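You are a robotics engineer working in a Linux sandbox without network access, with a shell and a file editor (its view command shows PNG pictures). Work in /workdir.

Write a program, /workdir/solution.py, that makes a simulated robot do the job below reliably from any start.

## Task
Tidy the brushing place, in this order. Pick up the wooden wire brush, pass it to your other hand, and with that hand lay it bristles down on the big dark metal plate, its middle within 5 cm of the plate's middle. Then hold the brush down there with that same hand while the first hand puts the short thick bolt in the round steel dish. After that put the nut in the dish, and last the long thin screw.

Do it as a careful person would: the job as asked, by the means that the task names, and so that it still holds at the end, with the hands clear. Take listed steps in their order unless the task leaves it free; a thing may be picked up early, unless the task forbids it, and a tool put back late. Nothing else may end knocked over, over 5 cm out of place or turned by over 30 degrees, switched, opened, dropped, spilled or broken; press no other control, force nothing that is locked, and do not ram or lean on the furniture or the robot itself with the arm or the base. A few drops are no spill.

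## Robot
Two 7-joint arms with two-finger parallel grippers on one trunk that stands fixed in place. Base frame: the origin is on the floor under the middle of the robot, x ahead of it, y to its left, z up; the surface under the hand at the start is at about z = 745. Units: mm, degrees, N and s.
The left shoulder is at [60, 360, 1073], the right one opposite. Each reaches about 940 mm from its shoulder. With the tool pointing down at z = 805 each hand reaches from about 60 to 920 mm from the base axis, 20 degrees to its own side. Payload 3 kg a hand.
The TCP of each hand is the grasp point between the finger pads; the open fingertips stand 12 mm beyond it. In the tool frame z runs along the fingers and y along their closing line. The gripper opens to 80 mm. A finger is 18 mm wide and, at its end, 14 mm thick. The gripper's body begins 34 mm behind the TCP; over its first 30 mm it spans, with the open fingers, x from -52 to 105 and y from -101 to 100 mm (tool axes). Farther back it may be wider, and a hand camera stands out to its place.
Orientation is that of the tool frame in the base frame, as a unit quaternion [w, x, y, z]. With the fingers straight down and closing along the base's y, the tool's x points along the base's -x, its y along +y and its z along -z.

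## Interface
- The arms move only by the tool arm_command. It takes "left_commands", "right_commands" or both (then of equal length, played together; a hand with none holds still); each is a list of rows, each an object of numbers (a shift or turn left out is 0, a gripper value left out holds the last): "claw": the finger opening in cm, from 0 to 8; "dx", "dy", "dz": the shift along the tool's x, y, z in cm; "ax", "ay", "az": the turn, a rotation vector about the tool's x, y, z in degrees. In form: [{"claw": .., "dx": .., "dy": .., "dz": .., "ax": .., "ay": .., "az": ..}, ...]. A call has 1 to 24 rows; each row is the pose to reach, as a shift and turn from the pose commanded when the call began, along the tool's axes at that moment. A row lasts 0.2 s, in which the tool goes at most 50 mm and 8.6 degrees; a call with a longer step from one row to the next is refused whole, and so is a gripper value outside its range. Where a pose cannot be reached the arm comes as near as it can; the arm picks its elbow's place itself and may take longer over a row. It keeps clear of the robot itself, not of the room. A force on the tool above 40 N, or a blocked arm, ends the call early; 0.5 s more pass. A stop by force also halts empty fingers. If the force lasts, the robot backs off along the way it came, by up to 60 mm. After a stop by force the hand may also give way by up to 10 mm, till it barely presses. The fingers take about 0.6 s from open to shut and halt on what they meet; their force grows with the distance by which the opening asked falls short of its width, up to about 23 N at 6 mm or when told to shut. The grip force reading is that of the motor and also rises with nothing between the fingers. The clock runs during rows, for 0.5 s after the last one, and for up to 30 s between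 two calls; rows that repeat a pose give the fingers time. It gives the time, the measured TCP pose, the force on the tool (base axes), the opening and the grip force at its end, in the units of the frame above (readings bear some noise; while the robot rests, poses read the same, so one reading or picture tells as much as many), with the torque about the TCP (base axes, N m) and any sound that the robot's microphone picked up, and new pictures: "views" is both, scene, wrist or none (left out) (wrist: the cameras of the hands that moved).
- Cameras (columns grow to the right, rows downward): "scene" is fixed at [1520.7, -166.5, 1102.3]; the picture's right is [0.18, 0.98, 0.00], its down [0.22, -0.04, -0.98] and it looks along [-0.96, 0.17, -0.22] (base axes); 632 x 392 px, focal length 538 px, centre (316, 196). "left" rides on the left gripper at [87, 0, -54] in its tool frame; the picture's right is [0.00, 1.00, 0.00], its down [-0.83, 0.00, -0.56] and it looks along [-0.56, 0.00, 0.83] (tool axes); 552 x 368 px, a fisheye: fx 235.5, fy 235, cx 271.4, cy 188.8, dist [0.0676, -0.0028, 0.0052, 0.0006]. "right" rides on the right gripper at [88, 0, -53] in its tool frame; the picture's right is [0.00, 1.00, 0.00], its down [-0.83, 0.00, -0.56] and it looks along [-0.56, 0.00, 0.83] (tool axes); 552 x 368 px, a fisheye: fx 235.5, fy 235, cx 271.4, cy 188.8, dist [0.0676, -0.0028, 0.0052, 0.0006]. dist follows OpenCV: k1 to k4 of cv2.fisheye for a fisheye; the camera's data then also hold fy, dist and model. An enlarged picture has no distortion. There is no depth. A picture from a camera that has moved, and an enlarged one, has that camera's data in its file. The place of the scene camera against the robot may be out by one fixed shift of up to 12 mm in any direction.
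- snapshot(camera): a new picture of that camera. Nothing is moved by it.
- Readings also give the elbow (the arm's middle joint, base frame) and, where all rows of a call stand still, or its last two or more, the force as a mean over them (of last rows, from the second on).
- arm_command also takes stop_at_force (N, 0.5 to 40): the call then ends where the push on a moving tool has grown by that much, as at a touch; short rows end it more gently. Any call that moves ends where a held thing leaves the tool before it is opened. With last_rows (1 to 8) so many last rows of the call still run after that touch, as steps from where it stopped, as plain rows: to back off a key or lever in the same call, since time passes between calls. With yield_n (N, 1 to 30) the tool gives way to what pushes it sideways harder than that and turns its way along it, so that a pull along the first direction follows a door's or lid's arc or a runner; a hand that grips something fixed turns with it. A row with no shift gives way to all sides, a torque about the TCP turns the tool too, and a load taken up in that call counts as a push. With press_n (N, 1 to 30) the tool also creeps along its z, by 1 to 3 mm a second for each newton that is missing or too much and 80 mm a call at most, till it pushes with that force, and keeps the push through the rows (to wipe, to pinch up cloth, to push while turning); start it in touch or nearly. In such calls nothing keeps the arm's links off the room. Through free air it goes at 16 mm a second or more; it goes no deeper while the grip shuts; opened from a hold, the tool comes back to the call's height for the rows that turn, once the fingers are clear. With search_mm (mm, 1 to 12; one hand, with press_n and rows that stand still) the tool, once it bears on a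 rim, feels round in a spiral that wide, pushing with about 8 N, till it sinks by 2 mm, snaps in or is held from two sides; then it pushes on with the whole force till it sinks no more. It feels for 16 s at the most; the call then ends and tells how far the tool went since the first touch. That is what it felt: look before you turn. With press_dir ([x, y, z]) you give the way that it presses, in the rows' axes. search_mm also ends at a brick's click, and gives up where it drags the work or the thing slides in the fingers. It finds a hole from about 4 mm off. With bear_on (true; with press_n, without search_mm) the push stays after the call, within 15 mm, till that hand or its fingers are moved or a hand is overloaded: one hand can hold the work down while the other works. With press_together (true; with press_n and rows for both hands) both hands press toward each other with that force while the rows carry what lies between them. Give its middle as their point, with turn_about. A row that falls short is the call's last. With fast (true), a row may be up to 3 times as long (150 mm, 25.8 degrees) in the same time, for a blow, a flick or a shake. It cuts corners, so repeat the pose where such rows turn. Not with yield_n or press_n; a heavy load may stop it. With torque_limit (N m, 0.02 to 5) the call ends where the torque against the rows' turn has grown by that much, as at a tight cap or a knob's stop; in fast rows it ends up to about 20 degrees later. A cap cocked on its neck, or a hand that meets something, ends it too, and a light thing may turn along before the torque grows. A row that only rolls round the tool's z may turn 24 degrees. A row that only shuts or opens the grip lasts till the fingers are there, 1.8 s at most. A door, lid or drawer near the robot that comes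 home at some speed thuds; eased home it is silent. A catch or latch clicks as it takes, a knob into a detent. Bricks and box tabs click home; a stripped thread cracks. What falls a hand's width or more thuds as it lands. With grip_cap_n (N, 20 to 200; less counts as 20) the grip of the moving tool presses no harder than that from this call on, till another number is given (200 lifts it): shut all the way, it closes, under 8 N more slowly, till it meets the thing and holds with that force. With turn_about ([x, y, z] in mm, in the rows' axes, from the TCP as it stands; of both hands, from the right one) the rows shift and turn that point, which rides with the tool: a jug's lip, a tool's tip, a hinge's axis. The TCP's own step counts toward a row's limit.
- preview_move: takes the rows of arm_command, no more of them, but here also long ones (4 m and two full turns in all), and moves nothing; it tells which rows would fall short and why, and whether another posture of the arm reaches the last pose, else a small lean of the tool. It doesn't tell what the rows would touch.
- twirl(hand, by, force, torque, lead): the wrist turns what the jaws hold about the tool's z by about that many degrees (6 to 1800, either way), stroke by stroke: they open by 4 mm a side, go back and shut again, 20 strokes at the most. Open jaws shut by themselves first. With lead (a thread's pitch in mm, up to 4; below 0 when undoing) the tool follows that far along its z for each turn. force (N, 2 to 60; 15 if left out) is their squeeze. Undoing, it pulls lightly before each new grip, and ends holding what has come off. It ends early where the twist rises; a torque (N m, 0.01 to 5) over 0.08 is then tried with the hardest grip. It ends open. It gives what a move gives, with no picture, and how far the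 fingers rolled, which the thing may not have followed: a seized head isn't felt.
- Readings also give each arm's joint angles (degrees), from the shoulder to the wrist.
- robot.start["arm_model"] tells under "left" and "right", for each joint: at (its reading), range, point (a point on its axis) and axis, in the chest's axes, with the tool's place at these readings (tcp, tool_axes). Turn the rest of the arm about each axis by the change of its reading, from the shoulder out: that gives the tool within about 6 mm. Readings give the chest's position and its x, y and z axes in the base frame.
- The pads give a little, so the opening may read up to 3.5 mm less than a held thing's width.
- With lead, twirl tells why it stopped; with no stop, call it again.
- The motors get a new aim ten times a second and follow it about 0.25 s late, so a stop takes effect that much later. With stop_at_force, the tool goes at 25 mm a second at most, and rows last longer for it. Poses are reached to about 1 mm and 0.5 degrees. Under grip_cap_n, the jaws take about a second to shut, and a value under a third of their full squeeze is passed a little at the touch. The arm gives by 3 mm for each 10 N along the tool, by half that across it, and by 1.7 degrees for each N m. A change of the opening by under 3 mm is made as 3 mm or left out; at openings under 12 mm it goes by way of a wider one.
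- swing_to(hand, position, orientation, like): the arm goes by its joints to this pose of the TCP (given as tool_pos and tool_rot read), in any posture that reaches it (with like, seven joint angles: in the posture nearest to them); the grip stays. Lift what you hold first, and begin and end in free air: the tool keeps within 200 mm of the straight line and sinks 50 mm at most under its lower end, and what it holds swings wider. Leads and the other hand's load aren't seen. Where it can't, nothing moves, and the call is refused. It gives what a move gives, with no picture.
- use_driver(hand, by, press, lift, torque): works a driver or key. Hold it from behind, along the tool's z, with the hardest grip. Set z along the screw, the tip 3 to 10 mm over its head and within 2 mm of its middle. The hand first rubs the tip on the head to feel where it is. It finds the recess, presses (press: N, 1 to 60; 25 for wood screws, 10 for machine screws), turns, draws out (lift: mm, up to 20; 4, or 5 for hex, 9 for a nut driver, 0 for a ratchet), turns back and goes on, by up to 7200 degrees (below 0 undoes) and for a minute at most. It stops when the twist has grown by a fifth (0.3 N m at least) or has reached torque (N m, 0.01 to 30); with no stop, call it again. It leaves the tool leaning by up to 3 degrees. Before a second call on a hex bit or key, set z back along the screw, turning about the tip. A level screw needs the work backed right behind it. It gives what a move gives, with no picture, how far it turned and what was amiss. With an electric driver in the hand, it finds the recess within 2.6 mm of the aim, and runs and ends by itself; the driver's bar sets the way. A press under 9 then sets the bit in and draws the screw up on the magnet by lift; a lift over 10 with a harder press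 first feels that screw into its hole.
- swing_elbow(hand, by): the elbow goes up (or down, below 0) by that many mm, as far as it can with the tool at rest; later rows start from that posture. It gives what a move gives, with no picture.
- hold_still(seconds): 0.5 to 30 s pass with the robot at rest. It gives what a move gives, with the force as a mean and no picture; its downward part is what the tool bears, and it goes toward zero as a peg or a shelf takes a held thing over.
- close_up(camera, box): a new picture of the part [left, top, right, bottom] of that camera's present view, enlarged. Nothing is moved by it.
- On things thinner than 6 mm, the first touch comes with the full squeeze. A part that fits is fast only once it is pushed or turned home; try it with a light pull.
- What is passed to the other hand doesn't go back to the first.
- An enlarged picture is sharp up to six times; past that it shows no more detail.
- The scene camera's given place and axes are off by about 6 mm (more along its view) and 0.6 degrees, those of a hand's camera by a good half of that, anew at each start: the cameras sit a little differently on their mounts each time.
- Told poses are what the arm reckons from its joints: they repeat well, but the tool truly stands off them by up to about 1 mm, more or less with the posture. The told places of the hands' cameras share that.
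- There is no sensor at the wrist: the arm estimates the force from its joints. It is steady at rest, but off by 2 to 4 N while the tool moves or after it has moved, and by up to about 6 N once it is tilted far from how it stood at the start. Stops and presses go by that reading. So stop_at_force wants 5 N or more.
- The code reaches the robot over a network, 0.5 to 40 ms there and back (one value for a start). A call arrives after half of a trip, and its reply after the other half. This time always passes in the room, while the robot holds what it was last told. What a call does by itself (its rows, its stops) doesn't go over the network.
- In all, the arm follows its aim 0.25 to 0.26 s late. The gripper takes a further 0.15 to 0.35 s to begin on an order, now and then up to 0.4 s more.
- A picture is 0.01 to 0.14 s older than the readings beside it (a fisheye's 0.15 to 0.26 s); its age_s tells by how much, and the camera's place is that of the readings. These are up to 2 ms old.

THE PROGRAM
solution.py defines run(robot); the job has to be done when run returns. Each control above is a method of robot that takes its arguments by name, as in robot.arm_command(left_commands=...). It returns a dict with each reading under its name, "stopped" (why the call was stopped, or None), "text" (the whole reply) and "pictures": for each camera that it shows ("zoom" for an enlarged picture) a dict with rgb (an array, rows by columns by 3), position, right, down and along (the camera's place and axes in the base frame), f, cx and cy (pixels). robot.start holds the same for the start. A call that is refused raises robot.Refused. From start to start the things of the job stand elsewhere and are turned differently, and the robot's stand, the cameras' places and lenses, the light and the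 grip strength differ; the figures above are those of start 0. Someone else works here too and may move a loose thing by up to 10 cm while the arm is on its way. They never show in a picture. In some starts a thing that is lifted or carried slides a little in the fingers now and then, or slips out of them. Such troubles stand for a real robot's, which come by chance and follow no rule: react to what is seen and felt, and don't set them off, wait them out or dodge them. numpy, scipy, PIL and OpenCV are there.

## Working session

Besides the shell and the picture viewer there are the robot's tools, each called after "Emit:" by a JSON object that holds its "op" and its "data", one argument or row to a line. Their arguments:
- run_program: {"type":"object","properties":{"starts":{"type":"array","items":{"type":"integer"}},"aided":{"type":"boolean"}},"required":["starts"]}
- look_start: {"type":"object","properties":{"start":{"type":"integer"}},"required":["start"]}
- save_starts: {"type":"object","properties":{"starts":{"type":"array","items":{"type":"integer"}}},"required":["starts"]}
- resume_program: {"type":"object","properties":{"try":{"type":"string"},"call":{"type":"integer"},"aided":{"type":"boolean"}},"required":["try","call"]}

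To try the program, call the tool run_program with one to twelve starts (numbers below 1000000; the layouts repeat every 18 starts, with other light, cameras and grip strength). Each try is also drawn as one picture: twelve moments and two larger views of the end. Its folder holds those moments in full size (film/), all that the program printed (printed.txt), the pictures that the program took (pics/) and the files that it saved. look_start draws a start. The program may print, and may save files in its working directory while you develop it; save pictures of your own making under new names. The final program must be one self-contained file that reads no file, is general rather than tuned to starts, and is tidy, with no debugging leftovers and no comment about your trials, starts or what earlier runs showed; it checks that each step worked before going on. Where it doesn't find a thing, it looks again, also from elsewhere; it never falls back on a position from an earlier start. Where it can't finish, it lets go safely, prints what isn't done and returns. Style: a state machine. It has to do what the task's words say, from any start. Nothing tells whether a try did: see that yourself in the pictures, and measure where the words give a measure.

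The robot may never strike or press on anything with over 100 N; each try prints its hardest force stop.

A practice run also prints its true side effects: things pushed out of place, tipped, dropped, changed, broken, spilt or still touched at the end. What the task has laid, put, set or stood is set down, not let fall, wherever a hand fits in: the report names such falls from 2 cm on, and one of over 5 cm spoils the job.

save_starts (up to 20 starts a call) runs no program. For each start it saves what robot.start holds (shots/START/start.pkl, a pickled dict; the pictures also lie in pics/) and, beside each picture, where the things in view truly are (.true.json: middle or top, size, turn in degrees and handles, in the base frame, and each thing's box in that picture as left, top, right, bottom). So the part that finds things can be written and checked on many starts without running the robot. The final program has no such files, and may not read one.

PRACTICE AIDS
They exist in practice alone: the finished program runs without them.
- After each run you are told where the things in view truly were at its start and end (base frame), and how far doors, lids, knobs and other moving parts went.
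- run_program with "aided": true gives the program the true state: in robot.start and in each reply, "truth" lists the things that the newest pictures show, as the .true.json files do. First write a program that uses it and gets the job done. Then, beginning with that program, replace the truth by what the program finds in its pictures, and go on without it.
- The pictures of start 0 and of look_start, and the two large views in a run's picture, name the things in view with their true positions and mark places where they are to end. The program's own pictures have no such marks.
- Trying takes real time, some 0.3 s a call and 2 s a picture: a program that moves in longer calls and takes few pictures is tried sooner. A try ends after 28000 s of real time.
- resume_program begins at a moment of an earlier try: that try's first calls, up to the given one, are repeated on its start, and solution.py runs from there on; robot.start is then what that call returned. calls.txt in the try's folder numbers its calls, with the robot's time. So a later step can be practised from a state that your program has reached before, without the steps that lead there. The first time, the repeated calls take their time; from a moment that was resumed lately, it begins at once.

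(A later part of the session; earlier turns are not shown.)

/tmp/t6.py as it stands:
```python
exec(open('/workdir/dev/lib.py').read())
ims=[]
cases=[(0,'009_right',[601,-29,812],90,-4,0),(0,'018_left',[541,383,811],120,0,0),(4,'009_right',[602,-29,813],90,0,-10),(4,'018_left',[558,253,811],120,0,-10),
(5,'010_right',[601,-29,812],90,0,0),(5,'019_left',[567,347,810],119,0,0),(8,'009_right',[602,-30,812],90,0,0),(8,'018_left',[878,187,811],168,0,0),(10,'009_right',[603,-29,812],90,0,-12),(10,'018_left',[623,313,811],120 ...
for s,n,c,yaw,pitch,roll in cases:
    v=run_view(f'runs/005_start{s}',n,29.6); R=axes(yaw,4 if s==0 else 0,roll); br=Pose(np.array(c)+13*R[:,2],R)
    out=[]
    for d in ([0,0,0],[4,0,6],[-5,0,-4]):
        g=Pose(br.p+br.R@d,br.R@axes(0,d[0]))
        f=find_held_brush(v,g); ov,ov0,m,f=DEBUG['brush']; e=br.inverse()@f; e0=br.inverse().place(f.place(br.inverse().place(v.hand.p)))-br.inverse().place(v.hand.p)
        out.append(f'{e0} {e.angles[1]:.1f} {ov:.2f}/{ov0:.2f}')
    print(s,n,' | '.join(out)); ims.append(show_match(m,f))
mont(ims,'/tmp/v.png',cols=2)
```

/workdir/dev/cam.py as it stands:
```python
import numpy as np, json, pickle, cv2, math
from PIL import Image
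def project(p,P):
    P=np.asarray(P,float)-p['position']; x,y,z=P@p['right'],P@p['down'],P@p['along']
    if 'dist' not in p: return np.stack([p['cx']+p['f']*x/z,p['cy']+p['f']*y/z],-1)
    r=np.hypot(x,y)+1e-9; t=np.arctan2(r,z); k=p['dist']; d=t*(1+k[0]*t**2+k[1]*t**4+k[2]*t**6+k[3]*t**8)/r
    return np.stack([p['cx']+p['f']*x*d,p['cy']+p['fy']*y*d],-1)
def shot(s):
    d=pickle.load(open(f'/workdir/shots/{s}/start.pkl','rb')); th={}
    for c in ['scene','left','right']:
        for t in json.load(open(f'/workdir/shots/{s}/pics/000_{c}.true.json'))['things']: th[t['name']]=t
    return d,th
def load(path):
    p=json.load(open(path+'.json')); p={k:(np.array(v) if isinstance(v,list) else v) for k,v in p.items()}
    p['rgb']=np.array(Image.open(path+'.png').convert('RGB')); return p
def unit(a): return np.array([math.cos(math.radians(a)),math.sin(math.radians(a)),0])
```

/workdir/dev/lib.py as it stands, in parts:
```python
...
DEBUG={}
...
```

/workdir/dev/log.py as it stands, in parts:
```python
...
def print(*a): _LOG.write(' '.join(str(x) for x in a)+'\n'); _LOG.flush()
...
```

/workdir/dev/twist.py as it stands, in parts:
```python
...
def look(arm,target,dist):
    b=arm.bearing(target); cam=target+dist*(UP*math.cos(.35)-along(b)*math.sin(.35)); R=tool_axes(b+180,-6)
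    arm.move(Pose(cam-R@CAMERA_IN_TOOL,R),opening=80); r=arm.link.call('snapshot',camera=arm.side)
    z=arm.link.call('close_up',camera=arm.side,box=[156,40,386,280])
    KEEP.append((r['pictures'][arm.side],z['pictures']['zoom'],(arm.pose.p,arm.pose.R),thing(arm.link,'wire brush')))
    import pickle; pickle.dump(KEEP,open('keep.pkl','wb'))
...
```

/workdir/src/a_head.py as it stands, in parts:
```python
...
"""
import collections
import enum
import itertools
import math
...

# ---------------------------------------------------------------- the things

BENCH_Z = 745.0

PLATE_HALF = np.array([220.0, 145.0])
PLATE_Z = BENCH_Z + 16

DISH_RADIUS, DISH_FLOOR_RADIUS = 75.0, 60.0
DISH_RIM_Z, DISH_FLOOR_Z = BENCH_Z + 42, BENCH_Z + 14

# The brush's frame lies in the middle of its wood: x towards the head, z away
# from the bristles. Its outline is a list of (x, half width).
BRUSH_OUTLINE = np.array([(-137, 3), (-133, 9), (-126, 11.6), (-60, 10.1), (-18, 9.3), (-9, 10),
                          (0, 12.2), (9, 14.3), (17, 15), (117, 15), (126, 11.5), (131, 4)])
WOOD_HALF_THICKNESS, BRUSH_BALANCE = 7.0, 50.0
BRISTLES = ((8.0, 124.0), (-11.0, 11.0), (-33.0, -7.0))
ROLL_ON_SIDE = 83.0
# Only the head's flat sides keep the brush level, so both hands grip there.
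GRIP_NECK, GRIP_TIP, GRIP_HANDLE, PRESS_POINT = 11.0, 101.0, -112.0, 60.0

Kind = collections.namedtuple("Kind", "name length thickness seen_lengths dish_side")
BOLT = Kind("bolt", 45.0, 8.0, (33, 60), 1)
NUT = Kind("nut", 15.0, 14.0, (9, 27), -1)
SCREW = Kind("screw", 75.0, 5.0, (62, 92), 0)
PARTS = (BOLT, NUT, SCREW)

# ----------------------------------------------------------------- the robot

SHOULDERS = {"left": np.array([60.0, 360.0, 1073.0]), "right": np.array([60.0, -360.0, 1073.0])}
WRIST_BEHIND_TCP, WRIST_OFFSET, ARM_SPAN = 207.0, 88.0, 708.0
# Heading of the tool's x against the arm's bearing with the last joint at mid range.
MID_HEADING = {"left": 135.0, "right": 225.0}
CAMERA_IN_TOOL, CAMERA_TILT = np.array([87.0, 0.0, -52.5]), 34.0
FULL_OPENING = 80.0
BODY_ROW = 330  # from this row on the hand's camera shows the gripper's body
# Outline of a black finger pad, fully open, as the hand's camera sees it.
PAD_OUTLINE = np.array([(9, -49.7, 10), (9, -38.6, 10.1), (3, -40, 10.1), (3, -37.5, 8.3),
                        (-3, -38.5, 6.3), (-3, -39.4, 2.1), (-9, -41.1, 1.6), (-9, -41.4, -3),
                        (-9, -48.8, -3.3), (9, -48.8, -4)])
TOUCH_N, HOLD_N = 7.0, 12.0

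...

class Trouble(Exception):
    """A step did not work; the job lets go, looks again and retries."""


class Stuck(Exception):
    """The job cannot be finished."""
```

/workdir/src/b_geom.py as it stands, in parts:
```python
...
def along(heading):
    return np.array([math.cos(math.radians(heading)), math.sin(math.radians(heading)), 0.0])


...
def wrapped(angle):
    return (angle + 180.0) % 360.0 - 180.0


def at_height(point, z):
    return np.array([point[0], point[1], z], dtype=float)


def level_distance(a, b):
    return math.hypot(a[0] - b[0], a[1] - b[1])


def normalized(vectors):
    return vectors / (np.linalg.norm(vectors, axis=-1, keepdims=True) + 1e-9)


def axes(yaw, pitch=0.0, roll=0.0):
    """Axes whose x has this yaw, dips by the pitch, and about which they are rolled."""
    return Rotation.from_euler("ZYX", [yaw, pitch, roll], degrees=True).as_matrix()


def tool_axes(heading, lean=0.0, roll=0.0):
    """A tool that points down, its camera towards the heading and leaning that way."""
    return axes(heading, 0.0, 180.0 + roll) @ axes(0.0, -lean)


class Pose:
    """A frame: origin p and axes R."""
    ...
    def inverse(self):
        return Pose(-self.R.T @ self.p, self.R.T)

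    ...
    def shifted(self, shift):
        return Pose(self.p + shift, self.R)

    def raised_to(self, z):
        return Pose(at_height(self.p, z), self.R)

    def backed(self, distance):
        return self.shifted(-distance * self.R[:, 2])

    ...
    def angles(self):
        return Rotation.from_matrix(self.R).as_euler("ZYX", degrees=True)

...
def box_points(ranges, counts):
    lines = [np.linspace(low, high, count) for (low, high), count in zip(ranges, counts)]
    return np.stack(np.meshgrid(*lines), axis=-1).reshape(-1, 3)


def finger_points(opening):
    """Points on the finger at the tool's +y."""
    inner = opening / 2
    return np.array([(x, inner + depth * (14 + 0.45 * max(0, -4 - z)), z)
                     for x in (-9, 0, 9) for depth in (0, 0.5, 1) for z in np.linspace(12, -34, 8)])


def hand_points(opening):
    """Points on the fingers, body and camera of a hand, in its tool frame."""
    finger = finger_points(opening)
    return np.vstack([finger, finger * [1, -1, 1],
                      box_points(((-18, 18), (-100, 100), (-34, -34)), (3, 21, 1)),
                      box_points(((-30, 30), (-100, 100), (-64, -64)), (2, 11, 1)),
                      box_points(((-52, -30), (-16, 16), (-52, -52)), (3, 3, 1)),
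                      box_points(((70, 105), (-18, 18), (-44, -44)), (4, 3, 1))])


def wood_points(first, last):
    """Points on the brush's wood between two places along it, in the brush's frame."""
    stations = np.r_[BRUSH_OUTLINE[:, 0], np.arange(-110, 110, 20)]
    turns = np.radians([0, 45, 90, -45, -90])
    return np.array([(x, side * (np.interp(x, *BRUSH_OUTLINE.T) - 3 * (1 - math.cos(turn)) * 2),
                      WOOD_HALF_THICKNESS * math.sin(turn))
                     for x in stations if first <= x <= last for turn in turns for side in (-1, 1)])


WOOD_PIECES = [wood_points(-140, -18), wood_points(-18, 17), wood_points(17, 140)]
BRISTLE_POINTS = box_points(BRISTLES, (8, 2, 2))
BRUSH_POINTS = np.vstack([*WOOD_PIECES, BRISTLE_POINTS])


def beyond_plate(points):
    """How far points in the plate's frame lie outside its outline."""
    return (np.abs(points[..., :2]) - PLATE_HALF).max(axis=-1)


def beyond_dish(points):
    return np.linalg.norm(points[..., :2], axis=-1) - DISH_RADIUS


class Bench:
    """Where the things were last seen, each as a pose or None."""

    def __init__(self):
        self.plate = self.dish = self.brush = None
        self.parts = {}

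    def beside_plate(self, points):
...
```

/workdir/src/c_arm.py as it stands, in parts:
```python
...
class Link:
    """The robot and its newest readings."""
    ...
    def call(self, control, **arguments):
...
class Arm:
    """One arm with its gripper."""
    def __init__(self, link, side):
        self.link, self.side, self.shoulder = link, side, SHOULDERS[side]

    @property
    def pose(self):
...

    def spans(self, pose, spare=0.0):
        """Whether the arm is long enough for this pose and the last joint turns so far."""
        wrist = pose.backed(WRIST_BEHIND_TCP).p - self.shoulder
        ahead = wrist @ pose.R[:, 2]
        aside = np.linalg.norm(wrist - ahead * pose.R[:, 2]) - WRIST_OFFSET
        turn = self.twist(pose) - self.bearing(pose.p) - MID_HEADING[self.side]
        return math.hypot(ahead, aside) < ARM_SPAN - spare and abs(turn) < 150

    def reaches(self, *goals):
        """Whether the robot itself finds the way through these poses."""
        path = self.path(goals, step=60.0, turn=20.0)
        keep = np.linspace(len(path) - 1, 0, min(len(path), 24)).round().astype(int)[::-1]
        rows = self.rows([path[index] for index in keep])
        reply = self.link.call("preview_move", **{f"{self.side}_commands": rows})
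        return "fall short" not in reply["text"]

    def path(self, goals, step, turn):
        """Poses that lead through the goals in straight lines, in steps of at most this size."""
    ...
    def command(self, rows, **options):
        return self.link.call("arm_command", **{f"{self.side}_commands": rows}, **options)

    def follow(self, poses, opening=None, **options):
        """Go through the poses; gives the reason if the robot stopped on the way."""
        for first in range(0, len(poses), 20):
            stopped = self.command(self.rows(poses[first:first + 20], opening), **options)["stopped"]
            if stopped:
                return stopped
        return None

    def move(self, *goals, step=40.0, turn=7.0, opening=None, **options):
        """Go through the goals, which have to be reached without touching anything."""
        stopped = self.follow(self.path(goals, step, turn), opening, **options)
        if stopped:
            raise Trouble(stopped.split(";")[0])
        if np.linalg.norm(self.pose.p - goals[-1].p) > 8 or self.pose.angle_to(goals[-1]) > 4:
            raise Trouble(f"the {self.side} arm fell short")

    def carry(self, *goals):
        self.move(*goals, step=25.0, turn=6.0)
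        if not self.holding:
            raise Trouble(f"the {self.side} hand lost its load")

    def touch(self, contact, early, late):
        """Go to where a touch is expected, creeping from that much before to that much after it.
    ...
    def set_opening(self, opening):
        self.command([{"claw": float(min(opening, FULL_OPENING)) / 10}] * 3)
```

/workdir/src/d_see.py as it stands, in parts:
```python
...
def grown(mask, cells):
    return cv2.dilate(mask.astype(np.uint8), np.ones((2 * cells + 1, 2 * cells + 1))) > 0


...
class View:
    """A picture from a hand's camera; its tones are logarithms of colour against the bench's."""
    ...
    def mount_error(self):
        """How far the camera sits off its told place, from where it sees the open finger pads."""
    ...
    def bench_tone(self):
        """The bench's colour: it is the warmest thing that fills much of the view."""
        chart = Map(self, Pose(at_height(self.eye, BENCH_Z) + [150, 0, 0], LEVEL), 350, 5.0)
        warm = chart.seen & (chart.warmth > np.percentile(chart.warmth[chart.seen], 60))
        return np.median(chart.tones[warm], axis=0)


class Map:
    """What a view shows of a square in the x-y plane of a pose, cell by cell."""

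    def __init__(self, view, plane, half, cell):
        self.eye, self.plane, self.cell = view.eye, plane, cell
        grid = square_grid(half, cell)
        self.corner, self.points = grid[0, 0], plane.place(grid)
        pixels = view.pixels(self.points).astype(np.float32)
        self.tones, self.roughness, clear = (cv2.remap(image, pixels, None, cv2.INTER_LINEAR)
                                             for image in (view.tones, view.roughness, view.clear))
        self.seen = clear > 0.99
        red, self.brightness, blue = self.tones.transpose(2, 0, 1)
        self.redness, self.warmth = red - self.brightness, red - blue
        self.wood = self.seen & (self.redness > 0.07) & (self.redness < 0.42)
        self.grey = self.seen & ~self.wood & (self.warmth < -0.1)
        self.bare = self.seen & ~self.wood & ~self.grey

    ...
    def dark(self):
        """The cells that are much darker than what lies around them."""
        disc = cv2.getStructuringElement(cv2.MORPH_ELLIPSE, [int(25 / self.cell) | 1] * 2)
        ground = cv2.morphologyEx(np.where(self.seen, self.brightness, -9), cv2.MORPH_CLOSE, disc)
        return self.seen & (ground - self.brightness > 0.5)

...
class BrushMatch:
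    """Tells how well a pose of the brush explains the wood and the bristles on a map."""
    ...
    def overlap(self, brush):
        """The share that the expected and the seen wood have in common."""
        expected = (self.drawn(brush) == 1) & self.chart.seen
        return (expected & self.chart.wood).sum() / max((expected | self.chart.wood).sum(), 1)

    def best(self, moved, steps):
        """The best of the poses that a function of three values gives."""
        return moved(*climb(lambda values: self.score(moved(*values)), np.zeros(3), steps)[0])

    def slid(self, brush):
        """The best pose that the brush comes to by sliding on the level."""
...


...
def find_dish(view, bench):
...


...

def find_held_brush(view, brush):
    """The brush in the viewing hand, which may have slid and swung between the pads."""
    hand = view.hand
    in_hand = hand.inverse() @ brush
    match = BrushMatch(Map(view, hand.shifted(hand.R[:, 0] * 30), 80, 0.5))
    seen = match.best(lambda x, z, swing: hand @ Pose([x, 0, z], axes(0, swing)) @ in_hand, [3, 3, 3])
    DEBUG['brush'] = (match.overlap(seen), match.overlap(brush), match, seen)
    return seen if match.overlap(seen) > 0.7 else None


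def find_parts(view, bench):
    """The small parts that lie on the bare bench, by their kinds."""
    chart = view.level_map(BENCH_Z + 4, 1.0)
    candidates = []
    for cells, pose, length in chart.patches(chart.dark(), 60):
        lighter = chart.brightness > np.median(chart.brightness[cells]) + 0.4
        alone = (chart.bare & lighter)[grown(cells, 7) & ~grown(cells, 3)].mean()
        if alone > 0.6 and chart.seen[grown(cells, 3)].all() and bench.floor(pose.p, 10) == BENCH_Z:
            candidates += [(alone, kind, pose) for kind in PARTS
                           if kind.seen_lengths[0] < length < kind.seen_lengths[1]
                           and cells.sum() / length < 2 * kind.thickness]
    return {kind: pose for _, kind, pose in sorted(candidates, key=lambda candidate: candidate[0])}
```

View /tmp/v.png

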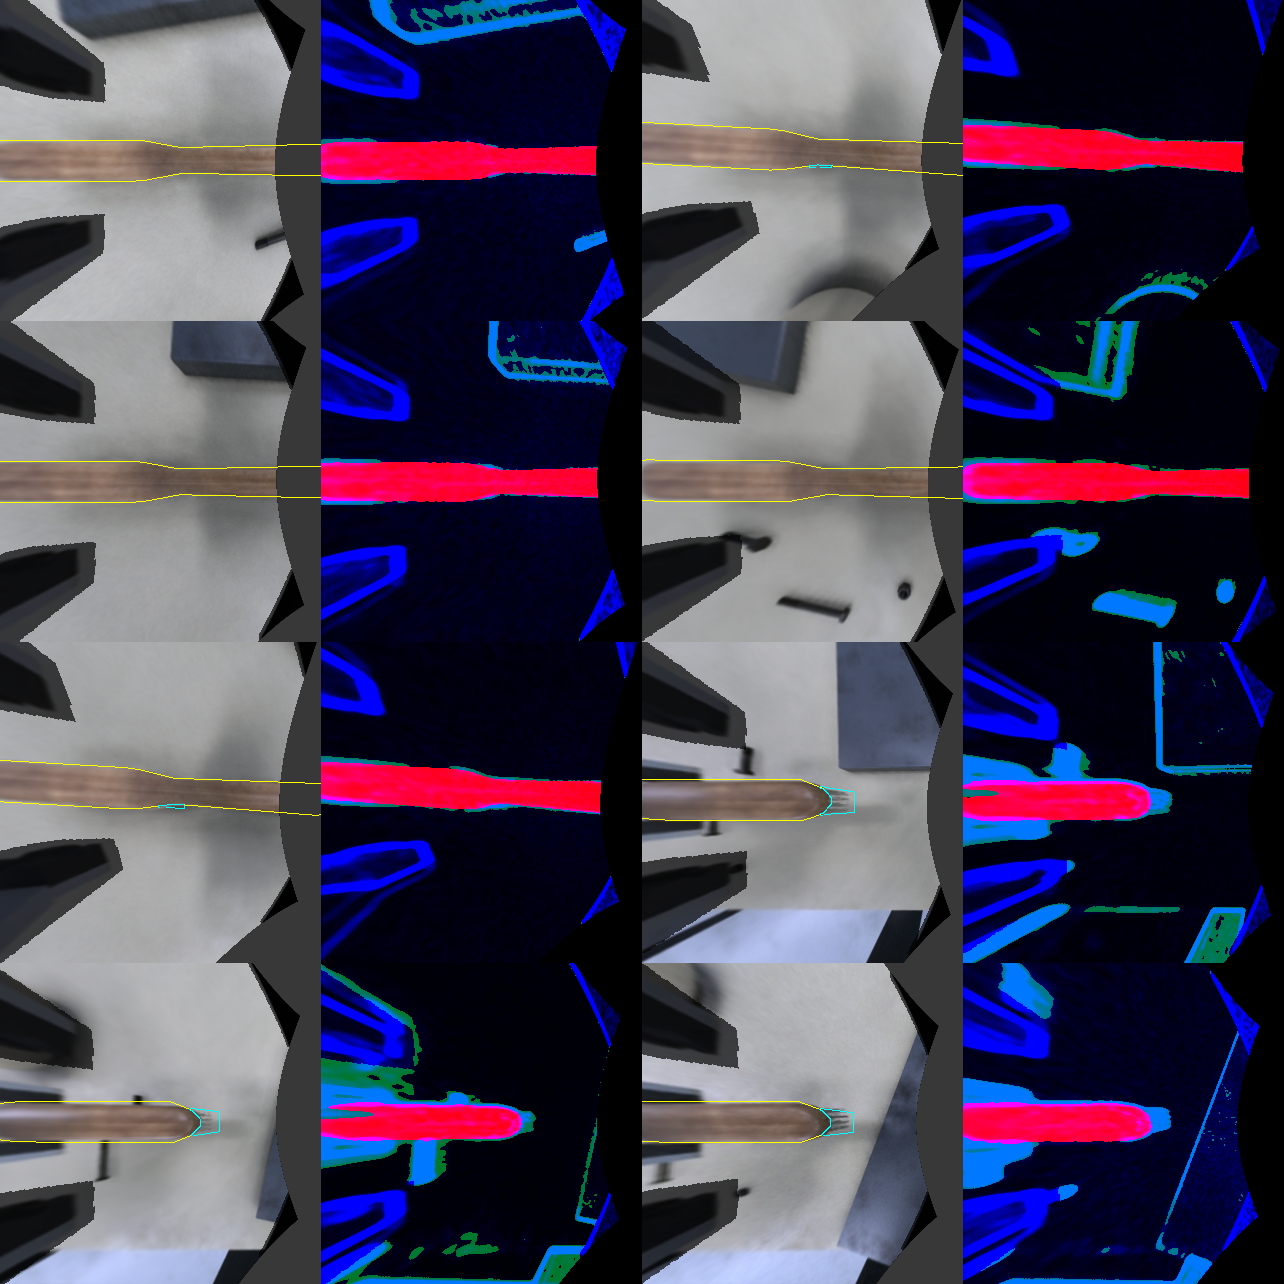

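```bash
cd /workdir && python3 /tmp/t6.py; sed -i 's/(self.redness > 0.07)/(self.redness > 0.05)/' src/d_see.py; python3 /tmp/t6.py;  sed -i 's/(self.redness > 0.05)/(self.redness > 0.07)/' src/d_see.py
```

```text
0 009_right [ 21.    0.  -26.5] 13.2 0.76/0.59 | [ 4.1 -0.   5.4] 4.0 0.15/0.15 | [ 15.7   0.  -24.4] 12.8 0.76/0.54
0 018_left [ 0.9 -0.  -3.6] -1.3 0.90/0.79 | [ 2.1  0.  -3.4] -1.3 0.91/0.79 | [-1.1 -0.  -5.6] -0.5 0.90/0.64
4 009_right [ 39.3   5.4 -30.1] 12.7 0.82/0.69 | [ 3.9 -0.   5.3] 4.0 0.16/0.16 | [ 45.4   4.  -25.5] 9.8 0.81/0.60
4 018_left [-13.7   1.3  -7.7] 1.5 0.78/0.65 | [-16.2   1.3  -8.7] 1.5 0.79/0.66 | [-19.6   2.5  -9.4] 2.8 0.76/0.38
5 010_right [  1.1  -0.1 -21.7] 12.2 0.75/0.62 | [ 24.6  -0.1 -29.1] 13.6 0.74/0.14 | [ 11.6  -0.1 -25.5] 13.0 0.75/0.61
5 019_left [-1.4 -0.  -5.1] -0.2 0.80/0.64 | [ 0.  -0.1 -4.3] -0.2 0.80/0.67 | [-0.9 -0.  -4.9] -0.1 0.80/0.36
8 009_right [ 14.   -0.1 -10.3] 5.5 0.73/0.69 | [ -1.8   0.1 -23.3] 15.6 0.78/0.47 | [17.6 -0.1 -9.9] 5.0 0.74/0.59
8 018_left [-26.4   0.2 -16.9] 1.6 0.65/0.42 | [ -5.9   0.1 -10.2] -3.4 0.59/0.46 | [-6.7  0.1 -9.4] -3.8 0.59/0.21
10 009_right [  9.1   4.5 -20.8] 14.0 0.78/0.65 | [ 43.9   7.1 -27.4] 12.0 0.74/0.16 | [-17.7   3.  -17.5] 9.0 0.68/0.55
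10 018_left [-1.6  1.5 -6.6] 0.1 0.89/0.67 | [-10.6   1.9  -9.9] 1.4 0.89/0.70 | [-10.7   3.5  -9.8] 1.6 0.87/0.42
0 009_right [ 10.9   0.  -21. ] 11.5 0.75/0.66 | [ 4.1 -0.   5.4] 4.0 0.16/0.16 | [ 5.   0.  -8.2] 3.1 0.73/0.61
0 018_left [ 3.8 -0.  -2.7] -1.5 0.91/0.80 | [ 2.3  0.  -3.3] -0.8 0.91/0.81 | [ 3.8 -0.  -2.6] -1.3 0.91/0.65
4 009_right [ 9.8  0.6 -3.4] 2.3 0.79/0.77 | [ 3.9 -0.   5.3] 4.0 0.18/0.18 | [ 2.9  0.2 -4.1] 0.9 0.82/0.68
4 018_left [-13.4   1.3  -7.4] 1.7 0.83/0.71 | [-12.1   1.   -7.1] 1.1 0.84/0.71 | [-14.1   2.2  -7.4] 2.2 0.82/0.43
5 010_right [-1.3 -0.  -9. ] 2.6 0.75/0.69 | [ 11.3  -0.1 -10. ] 2.5 0.74/0.16 | [  9.8  -0.1 -22.6] 11.3 0.73/0.68
5 019_left [-1.2 -0.  -5. ] 0.0 0.87/0.72 | [-0.2 -0.1 -5. ] -0.0 0.87/0.75 | [-1. -0. -5.] -0.1 0.88/0.44
8 009_right [20.3 -0.1 -7.6] 3.4 0.87/0.83 | [ 0.3  0.  -5.9] 3.5 0.86/0.56 | [ 9.7 -0.1 -6.7] 3.7 0.87/0.72
8 018_left [-15.3   0.1 -12.5] 1.0 0.79/0.57 | [-13.1   0.1 -11.9] 1.0 0.79/0.60 | [-16.    0.1 -12.7] 1.1 0.79/0.35
10 009_right [-0.7  1.  -4.6] 2.1 0.83/0.78 | [-18.3   1.5  -1.8] 2.4 0.86/0.19 | [-21.3   0.6  -6.1] -0.6 0.75/0.68
10 018_left [-9.1  2.  -8.9] 1.4 0.93/0.71 | [-9.6  1.8 -9.3] 1.2 0.91/0.75 | [-4.3  2.9 -7.3] 0.8 0.90/0.44
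```

```bash
cd /workdir && python3 - <<'EOF'
a=open('src/a_head.py').read()
i=a.index('# ---------------------------------------------------------------- the things'); j=a.index('class Trouble')
a=a[:i]+'''# ---------------------------------------------------------------- the things

Thing = collections.namedtuple("Thing", "name look_distance")
PLATE, DISH, BRUSH = Thing("plate", 380), Thing("dish", 230), Thing("brush", 320)

Part = collections.namedtuple("Part", "name look_distance length thickness seen_lengths dish_side")
BOLT = Part("bolt", 200, 45, 8, (33, 60), 1)
NUT = Part("nut", 200, 15, 14, (9, 27), -1)
SCREW = Part("screw", 200, 75, 5, (62, 92), 0)
PARTS = (BOLT, NUT, SCREW)

BENCH_Z = 745.0
PLATE_HALF, PLATE_Z = np.array([220.0, 145.0]), BENCH_Z + 16
DISH_RADIUS, DISH_RIM_Z = 75.0, BENCH_Z + 42
DISH_FLOOR_RADIUS, DISH_FLOOR_Z = 60.0, BENCH_Z + 14

# The brush's frame lies in the middle of its wood: x towards the head, z away
# from the bristles. Its outline is a list of (x, half width).
BRUSH_OUTLINE = np.array([(-137, 3), (-133, 9), (-126, 11.6), (-60, 10.1), (-18, 9.3), (-9, 10),
                          (0, 12.2), (9, 14.3), (17, 15), (117, 15), (126, 11.5), (131, 4)])
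BRISTLES = ((8, 124), (-11, 11), (-33, -7))
WOOD_HALF_THICKNESS, HEAD_WIDTH, ROLL_ON_SIDE = 7.0, 30.0, 83.0
# Places along the brush. Only its head hangs level in a grip, so a pass uses the head's two ends.
HANDLE, NECK, BALANCE, TIP = -112.0, 11.0, 50.0, 101.0

# ----------------------------------------------------------------- the robot

SHOULDERS = {"left": np.array([60.0, 360.0, 1073.0]), "right": np.array([60.0, -360.0, 1073.0])}
WRIST_BEHIND_TCP, WRIST_OFFSET, WRIST_RADIUS, ARM_SPAN = 207.0, 88.0, 70.0, 708.0
# Heading of the tool's x against the arm's bearing with the last joint at mid range.
MID_HEADING = {"left": 135.0, "right": 225.0}
CAMERA_IN_TOOL, CAMERA_TILT = np.array([87.0, 0.0, -52.5]), 34.0
BODY_ROW = 330  # from this row on, a hand's camera shows the gripper's body
# Outline of a black finger pad, fully open, as the hand's camera sees it.
PAD_OUTLINE = np.array([(9, -49.7, 10), (9, -38.6, 10.1), (3, -40, 10.1), (3, -37.5, 8.3),
                        (-3, -38.5, 6.3), (-3, -39.4, 2.1), (-9, -41.1, 1.6), (-9, -41.4, -3),
                        (-9, -48.8, -3.3), (9, -48.8, -4)])
FULL_OPENING, BRUSH_OPENING = 80.0, 56.0
TOUCH_N, HOLD_N = 7.0, 12.0

# ------------------------------------------------------------------- the job

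TRAVEL_Z = BENCH_Z + 115
PASS_PLACE = np.array([600.0, 0.0, BENCH_Z])
SEARCH_DISTANCE = 330
CENTRED = 30.0  # the brush is laid anew if it is seen farther than this from the plate's middle
MOST_TRIES = 10

UP, LEVEL = np.array([0.0, 0.0, 1.0]), np.eye(3)


'''+a[j:]
open('src/a_head.py','w').write(a)

b=open('src/b_geom.py').read()
b=b[:b.index('def hand_points')]+'''def hand_points(opening):
    """Points on the fingers, body and camera of a hand and round its wrist, in its tool frame."""
    finger = finger_points(opening)
    wrist = [along(turn) * (WRIST_OFFSET + WRIST_RADIUS) - UP * WRIST_BEHIND_TCP
             for turn in range(0, 360, 15)]
    return np.vstack([finger, finger * [1, -1, 1], wrist,
                      box_points(((-18, 18), (-100, 100), (-34, -34)), (3, 21, 1)),
                      box_points(((-30, 30), (-100, 100), (-64, -64)), (2, 11, 1)),
                      box_points(((-52, -30), (-16, 16), (-52, -52)), (3, 3, 1)),
                      box_points(((70, 105), (-18, 18), (-44, -44)), (4, 3, 1))])


def standing_on(pose, z):
    """The pose at the height where the fingertips touch a level surface."""
    tips = pose.place(finger_points(0))
    return pose.shifted(UP * (z - tips[:, 2].min()))


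def wood_points(first, last):
    """Points on the brush's wood between two places along it, in the brush's frame."""
    stations = np.r_[BRUSH_OUTLINE[:, 0], np.arange(-110, 110, 20)]
    return np.array([(x, side * (np.interp(x, *BRUSH_OUTLINE.T) - inset), z * WOOD_HALF_THICKNESS)
                     for x in stations if first <= x <= last for side in (-1, 1)
                     for inset, z in ((6, -1), (2, -0.7), (0, 0), (2, 0.7), (6, 1))])


WOOD_PIECES = [wood_points(-140, -18), wood_points(-18, 17), wood_points(17, 140)]
BRISTLE_POINTS = box_points(BRISTLES, (8, 2, 2))
BRUSH_POINTS = np.vstack([*WOOD_PIECES, BRISTLE_POINTS])


def beyond_plate(points):
    """How far points in the plate's frame lie outside its outline."""
    return (np.abs(points[..., :2]) - PLATE_HALF).max(axis=-1)


def beyond_dish(points):
    """How far points in the dish's frame lie outside its rim."""
    return np.linalg.norm(points[..., :2], axis=-1) - DISH_RADIUS


class Bench(dict):
    """The pose in which each thing was last seen."""

    def floor(self, points, margin=0.0):
        """The height of the plate or of the bench under these points."""
        if PLATE not in self:
            return BENCH_Z
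        over_plate = beyond_plate(self[PLATE].inverse().place(points)) < margin
        return np.where(over_plate, PLATE_Z, BENCH_Z)

    def grounded(self, brush):
        """The brush at the height where it just touches the plate or the bench."""
        points = brush.place(BRUSH_POINTS)
        return brush.shifted(UP * (self.floor(points) - points[:, 2]).max())

    def resting_brush(self, place, yaw, roll):
        """The brush as it comes to rest here, which may be across the plate's edge."""
        return min((self.grounded(Pose(place, axes(yaw, pitch, roll))) for pitch in range(-12, 13)),
                   key=lambda brush: brush.place([BALANCE, 0, 0])[2])

    def clearance(self, points, but=None):
        """The least gap between these points and the plate, the dish and the small parts."""
        gaps = [np.maximum(beyond(self[thing].inverse().place(points)), points[:, 2] - top)
                for thing, beyond, top in ((PLATE, beyond_plate, PLATE_Z), (DISH, beyond_dish, DISH_RIM_Z))]
        gaps += [(np.abs(self[part].inverse().place(points)) - [part.length / 2, 7, 8]).max(axis=1)
                 for part in PARTS if part in self and part is not but]
        return np.min(gaps)

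    def is_free(self, points, gap):
        """Whether these points keep so far from the things and from the bench itself."""
        return min(self.clearance(points), points[:, 2].min() - BENCH_Z) > gap


'''
open('src/b_geom.py','w').write(b)

c=open('src/c_arm.py').read()
i=c.index('    def spans('); j=c.index('    def reaches(')
c=c[:i]+'''    def spare(self, pose):
        """What is left of the arm's length (mm) or of its last joint's range (degrees) here."""
        wrist = pose.backed(WRIST_BEHIND_TCP).p - self.shoulder
        ahead = wrist @ pose.R[:, 2]
        aside = np.linalg.norm(wrist - ahead * pose.R[:, 2]) - WRIST_OFFSET
        turn = self.twist(pose) - self.bearing(pose.p) - MID_HEADING[self.side]
        return min(ARM_SPAN - math.hypot(ahead, aside), 150 - abs(turn))

    def easiest(self, options, allowed=lambda pose: True):
        """Of pairs (cost, pose), the allowed pose in reach that is cheapest, strain included."""
        def total(option):
            cost, pose = option
            turn = self.twist(pose) - self.bearing(pose.p) - 180
            return cost + abs(turn) / 8 + max(0, 20 - self.spare(pose)) / 2

        return next((pose for _, pose in sorted(options, key=total)
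                     if self.spare(pose) > 0 and allowed(pose)), None)

'''+c[j:]
c=c.replace('''        self.link, self.side, self.shoulder = link, side, SHOULDERS[side]
''','''        self.link, self.side, self.shoulder = link, side, SHOULDERS[side]
        self.outward = math.copysign(90.0, self.shoulder[1])
''')
c=c.replace('''    def carry(self, *goals):''','''    def travel(self, goal, opening=None):
        """Go to the goal above everything on the bench."""
        corners = [pose.raised_to(TRAVEL_Z) for pose in (self.pose, goal) if pose.p[2] < TRAVEL_Z - 5]
        self.move(*corners, goal, opening=opening)

    def park(self):
        self.travel(Pose([430, 0, BENCH_Z + 255] + 420 * along(self.outward), tool_axes(180)))

    def carry(self, *goals):''')
open('src/c_arm.py','w').write(c)

s=open('src/d_see.py').read()
s=s.replace("def __init__(self, view, plane, half, cell):","def __init__(self, view, plane, half, cell):")
i=s.index('def find_held_brush'); j=s.index('def find_parts')
s=s[:i]+'''def find_brush_near(view, brush):
    """The brush that lies right under the hand, or None if it is no longer about there."""
    match = BrushMatch(Map(view, Pose(at_height(view.hand.p, brush.p[2]), LEVEL), 110, 0.75))
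    seen = match.slid(brush)
    DEBUG['near'] = (match.overlap(seen), match, seen)
    return seen if match.overlap(seen) > 0.7 and level_distance(seen.p, brush.p) < 15 else None


def find_held_brush(view, brush, held, free):
    """The brush, which may have slid and swung in the other hand, from the end that is free."""
    towards_free = math.copysign(1, free - held)
    match = BrushMatch(Map(view, brush @ Pose([held + 130 * towards_free, 0, 0], LEVEL), 110, 0.75))
    pivot = Pose([held, 0, 0], LEVEL)
    seen = match.best(lambda x, z, swing: brush @ pivot @ Pose([x, 0, z], axes(0, swing)) @ pivot.inverse(),
                      [3, -3, 3])
    DEBUG['held'] = (match.overlap(seen), match, seen)
    return seen if match.overlap(seen) > 0.7 else None


'''+s[j:]
s=s.replace("[(alone, kind, pose) for kind in PARTS","[(alone, part, pose) for part in PARTS").replace("kind.seen_lengths","part.seen_lengths").replace("kind.thickness","part.thickness")
s=s.replace("return {kind: pose for _, kind, pose in","return {part: pose for _, part, pose in").replace("bare bench, by their kinds.","bare bench, with their poses.")
s+='''

def dish_contents(view, dish):
    """A map of the dish's floor that is true where something black lies."""
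    chart = Map(view, Pose(at_height(dish.p, DISH_FLOOR_Z + 4), LEVEL), DISH_FLOOR_RADIUS, 1.0)
    on_floor = np.linalg.norm((chart.points - dish.p)[..., :2], axis=-1) < DISH_FLOOR_RADIUS
    DEBUG['contents'] = chart
    return on_floor & chart.dark() & (chart.brightness < -1.1)


def spot(thing, view, bench):
    """Look for a thing in a view, and note on the bench what is found."""
    finders = {PLATE: find_plate, DISH: find_dish, BRUSH: find_brush}
    found = find_parts(view, bench) if thing in PARTS else {thing: finders[thing](view, bench)}
    bench.update({thing: pose for thing, pose in found.items() if pose is not None})
    return found.get(thing)


class Hand(Arm):
    """An arm that can look: it knows how its camera sits and how that shows the bench."""

    def __init__(self, link, side):
        super().__init__(link, side)
        picture = link.readings["pictures"][side]
        raw = View(picture, self.pose, self.opening)
        self.calibration = raw.mount_error(), raw.bench_tone()
        self.last_view = View(picture, self.pose, self.opening, *self.calibration)
        self.picked_at = None

    def view(self):
        self.link.call("hold_still", seconds=0.5)
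        picture = self.link.call("snapshot", camera=self.side)["pictures"][self.side]
        self.last_view = View(picture, self.pose, self.opening, *self.calibration)
        return self.last_view

    def look_at(self, target, distance):
        """View a place from as nearly above as the arm allows, with the fingers out of the way."""
        bearing = self.bearing(target)
        for slant in range(16, 60, 6):
            R = tool_axes(bearing + 180, slant + 8 - CAMERA_TILT)
            pose = Pose(target + axes(bearing, -slant) @ (UP * distance) - R @ CAMERA_IN_TOOL, R)
            if self.spare(pose) > 20:
                self.travel(pose, None if self.holding else FULL_OPENING)
                return self.view()
        return None
'''
open('src/d_see.py','w').write(s)
EOF
cat > src/e_job.py <<'EOF'


# ------------------------------------------------------------------ planning

def head_grip(end, lean=None, roll=0.0):
    """A hand on one end of the brush's head, leaning away from the other, in the brush's frame."""
    heading, usual_lean = (180, 14) if end < BALANCE else (0, 20)
    return Pose([end, 0, 0], tool_axes(heading, usual_lean if lean is None else lean, roll))


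def plan_head_grip(hand, bench):
    """The easiest grip on the brush's head, if the hand reaches one."""
    leans = {NECK: (14, 12, 16), TIP: (20, 17, 23, 26)}
    options = [(2 * rank + abs(roll), bench[BRUSH] @ head_grip(end, lean, roll))
               for end in leans for rank, lean in enumerate(leans[end]) for roll in range(-15, 16, 3)]
    points = hand_points(BRUSH_OPENING)
    return hand.easiest(options, lambda pose: bench.is_free(pose.place(points), 3))


def handle_grips(bench, leans):
    """Pairs (cost, pose) of the grips on the handle's end that meet nothing."""
    brush, points = bench[BRUSH], hand_points(BRUSH_OPENING)
    place = brush.place([HANDLE, 0, 0])
    place[2] = max(place[2], bench.floor(place, 30) + 15)
    grips = [(lean, Pose(place, tool_axes(brush.heading + turn, lean)))
             for turn in (180, 0) for lean in leans]
    return [(lean, grip) for lean, grip in grips if bench.is_free(grip.place(points), 1)]


def plan_twist(bench, grip, way):
    """Poses that roll the brush by its handle while its head stays down, and that then let it sink.

    The hand cannot lie flat on the bench, so the handle rises as it turns. For the way down the
    hand is open and turns back about its lower finger, on which the handle rests.
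    """
    brush = bench[BRUSH]
    yaw, _, roll = brush.angles
    nose = Pose([BRISTLES[0][1], 0, 0], LEVEL)
    hold, shut, opened = (brush @ nose).inverse() @ grip, hand_points(20), hand_points(FULL_OPENING)
    rolling = []
    for turn in way * np.linspace(6, 73, 12):
        place = (brush @ nose).p - along(yaw + 90) * math.radians(turn) * 24
        poses = (bench.grounded(Pose(place, axes(yaw, pitch, roll + turn)) @ nose.inverse()) @ nose @ hold
                 for pitch in range(4, 35))
        rolling.append(next((pose for pose in poses if bench.is_free(pose.place(shut), 6)), None))
        if rolling[-1] is None:
            return None
    pad = Pose([0, math.copysign(FULL_OPENING / 2, -rolling[-1].R[2, 1]), 0], LEVEL)
    lower, sinking = rolling[-1] @ pad, []
    for turn in way * np.linspace(6, 36, 6):
        R = axes(yaw, 0, -turn) @ axes(-yaw) @ lower.R
        poses = (Pose(at_height(lower.p, BENCH_Z + z), R) @ pad.inverse() for z in range(10, 300, 2))
        sinking.append(next(pose for pose in poses if bench.is_free(pose.place(opened), 5)))
    return rolling, sinking


def plan_press(hand, brush):
    """The pose in which the shut fingertips stand on the back of the brush's head, if in reach."""
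    options = []
    for place, turn, lean in itertools.product((60, 45, 30), (0, 180), range(0, 25, 6)):
        top = brush.place([place, 0, WOOD_HALF_THICKNESS])
        pose = Pose(top, tool_axes(brush.heading + turn, lean)).backed(12)
        options.append((lean + (60 - place) / 3, standing_on(pose, top[2])))
    return hand.easiest(options)


def plan_lay(hand, bench, hold):
    """The pose in which the hand stands the brush on the plate's middle and can then press it."""
    middle = bench[PLATE].p
    options = [(nearer, bench.grounded(Pose(middle - along(hand.bearing(middle)) * nearer, axes(yaw))) @ hold)
               for yaw in range(0, 360, 10) for nearer in (0, 10, 20)]
    options = [(cost + abs(wrapped(pose.heading - hand.outward)) / 6, pose) for cost, pose in options]
    return hand.easiest(options, lambda pose: plan_press(hand, pose @ hold.inverse()) is not None)


def plan_pinch(hand, bench, part):
    """The pose in which the open fingers stand on the bench on both sides of a small part."""
    place, points = bench[part], hand_points(part.thickness + 16)
    turns = range(0, 360, 15 if part is NUT else 180)
    shifts = [shift for shift in (0, -10, 10, -20, 20) if abs(shift) < part.length / 3]
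    options = [(lean + abs(shift), standing_on(
        Pose(place.place([shift, 0, 0]), tool_axes(place.heading + turn, lean)).backed(8), BENCH_Z))
        for turn in turns for shift in shifts for lean in range(0, 25, 6)]
    return hand.easiest(options, lambda pose: bench.clearance(pose.place(points), but=part) > 2)


def plan_in_dish(hand, dish, place, z, hold=(0, 0, 0)):
    """The pose that brings a point of the hand over this place, with the fingertips at a height."""
    bearing = hand.bearing(dish.p)
    options = []
    for lean, nearer in itertools.product(range(0, 25, 3), (0, 7, 14)):
        R = tool_axes(bearing + 180, lean)
        options.append((lean + nearer / 2, standing_on(Pose(place - along(bearing) * nearer - R @ hold, R), z)))
    pose = hand.easiest(options)
    if pose is None:
        raise Stuck("the dish is out of reach")
    return pose


# ------------------------------------------------------------------- the job

State = enum.Enum("State", """SURVEY FIND_BRUSH TURN_UP DRAW_NEARER GRIP_BRUSH PASS_BRUSH LAY_BRUSH
                              CHECK_BRUSH HOLD_DOWN FIND_PART NUDGE_DISH GRIP_PART PUT_PART CHECK_PART
                              RELEASE RECOVER DONE""")


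class Job:
    """The state machine: each state is a method of the same name that returns the next state."""

    def __init__(self, robot):
        link = Link(robot)
        self.first, self.second = Hand(link, "right"), Hand(link, "left")
        self.bench = Bench()
        self.hold = None  # the holding hand's pose in the frame of what it holds
        self.passed = self.laid = self.pressing = False
        self.parts_left = list(PARTS)
        self.dish_home = self.contents = None

    def run(self):
        state, tries = State.SURVEY, collections.Counter()
        while state is not State.DONE:
            attempt = state, self.passed, len(self.parts_left)
            tries[attempt] += 1
            if tries[attempt] > MOST_TRIES:
                raise Stuck(f"{state.name} was tried {MOST_TRIES} times")
            try:
                state = getattr(self, state.name.lower())()
            except Trouble as trouble:
                print(f"{state.name}: {trouble}")
                state = State.RECOVER

    def not_done(self):
        steps = [("passing the brush", self.passed), ("laying the brush on the plate", self.laid)]
        steps += [(f"putting the {part.name} in the dish", part not in self.parts_left) for part in PARTS]
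        return [step for step, done in steps if not done]

    # ---- shared actions

    @property
    def brush_hand(self):
        return self.second if self.passed else self.first

    def locate(self, hand, thing):
        """See a thing from close by: where it was last seen or, failing that, after a search."""
        places = [np.array([x, 0, BENCH_Z]) + along(hand.outward) * y
                  for y in (180, -60, 420) for x in (620, 400, 840)]
        looks = [(place, SEARCH_DISTANCE) for place in places]
        if thing in self.bench:
            last = self.bench[thing].p
            looks.sort(key=lambda look: level_distance(look[0], last))
            looks[:0] = [(last, thing.look_distance), (last, SEARCH_DISTANCE)]
        for place, distance in looks:
            for _ in range(3):
                if self.pressing and level_distance(place, self.second.pose.p) < 150:
                    break
                view = hand.look_at(place, distance)
                found = view and spot(thing, view, self.bench)
                if not found:
                    break
                if distance == thing.look_distance and level_distance(found.p, place) < 40:
                    return found
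                place, distance = found.p, thing.look_distance
        raise Stuck(f"the {thing.name} was not found")

    def approach_brush(self, hand, pose):
        """Hover before a pose on the brush and give it corrected by one more look from there."""
        brush = self.bench[BRUSH]
        hand.travel(pose.backed(45), BRUSH_OPENING)
        seen = find_brush_near(hand.view(), brush)
        if seen is None:
            raise Trouble("the brush is no longer where it was seen")
        self.bench[BRUSH] = seen
        corrected = seen @ brush.inverse() @ pose
        return corrected if hand.spare(corrected) > 0 else pose

    def shut_on(self, hand, grip, least, most):
        """Move the open fingers in along their length, shut them and check what they hold."""
        hand.move(grip.backed(25), step=15)
        hand.move(grip, stop_at_force=TOUCH_N + 2)
        hand.set_opening(0)
        if not (hand.holding and least < hand.opening < most):
            hand.set_opening(BRUSH_OPENING)
            raise Trouble(f"the {hand.side} hand missed the brush")

    def carry_brush(self, hand, goal):
        """Carry the brush level to above the goal, no higher than the things on the way need."""
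        brush = hand.pose @ self.hold.inverse()
        level = Pose(brush.p, axes(brush.heading))
        for z in BENCH_Z + np.array([75, 95]):
            stops = [level.raised_to(z) @ self.hold, goal.raised_to(z) @ self.hold]
            brushes = [pose @ self.hold.inverse() for pose in hand.path(stops, 25, 6)]
            if all(self.bench.is_free(brush.place(BRUSH_POINTS), 18) for brush in brushes if brush.p[2] > z - 3):
                break
        try:
            hand.carry(*stops)
        finally:
            self.bench[BRUSH] = hand.pose @ self.hold.inverse()

    def let_go(self):
        """Put back whatever is held, and lift the hands off the bench."""
        for hand in (self.second, self.first):
            if hand is self.second and self.pressing:
                continue
            if hand.holding and not (hand is self.second and self.first.holding):
                hand.put_back()
            if hand.opening < 40:
                hand.set_opening(hand.opening + 16)
            if hand.pose.p[2] < TRAVEL_Z:
                hand.follow(hand.path([hand.pose.raised_to(TRAVEL_Z)], 15, 5))

    # ---- the brush

    def survey(self):
        """Find the plate and the dish; the hand on the dish's side goes first."""
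        hands = [self.first, self.second]
        for thing in (PLATE, DISH, BRUSH, BOLT):
            for hand in hands:
                spot(thing, hand.last_view, self.bench)
        for hand in hands:
            hand.park()
        for thing, usual in ((PLATE, self.second), (DISH, self.first)):
            hand = usual if thing not in self.bench else min(
                hands, key=lambda hand: level_distance(hand.shoulder, self.bench[thing].p))
            self.locate(hand, thing)
        self.dish_home = self.bench[DISH].p
        if self.bench[DISH].p[1] > self.bench[PLATE].p[1]:
            self.first, self.second = sorted(hands, key=lambda hand: -hand.outward)
        self.second.park()
        return State.FIND_BRUSH

    def find_brush(self):
        self.laid = False
        (self.first if self.passed else self.second).park()
        brush = self.locate(self.brush_hand, BRUSH)
        spot(BOLT, self.brush_hand.last_view, self.bench)
        return State.GRIP_BRUSH if brush.R[2, 2] > 0.8 else State.TURN_UP

    def turn_up(self):
        """Give a toppled brush a quarter turn, the short way to its bristles if the arm can."""
        hand = self.brush_hand
        short_way = -1 if self.bench[BRUSH].angles[2] > 0 else 1
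        for way, (_, grip) in itertools.product((short_way, -short_way), handle_grips(self.bench, (0,))):
            twist = plan_twist(self.bench, grip, way)
            if twist and hand.spare(grip) > 0 and hand.reaches(grip, *twist[0], *twist[1]):
                break
        else:
            return State.DRAW_NEARER
        rolling, sinking = twist
        self.approach_brush(hand, grip)
        self.shut_on(hand, grip, 9, 27)
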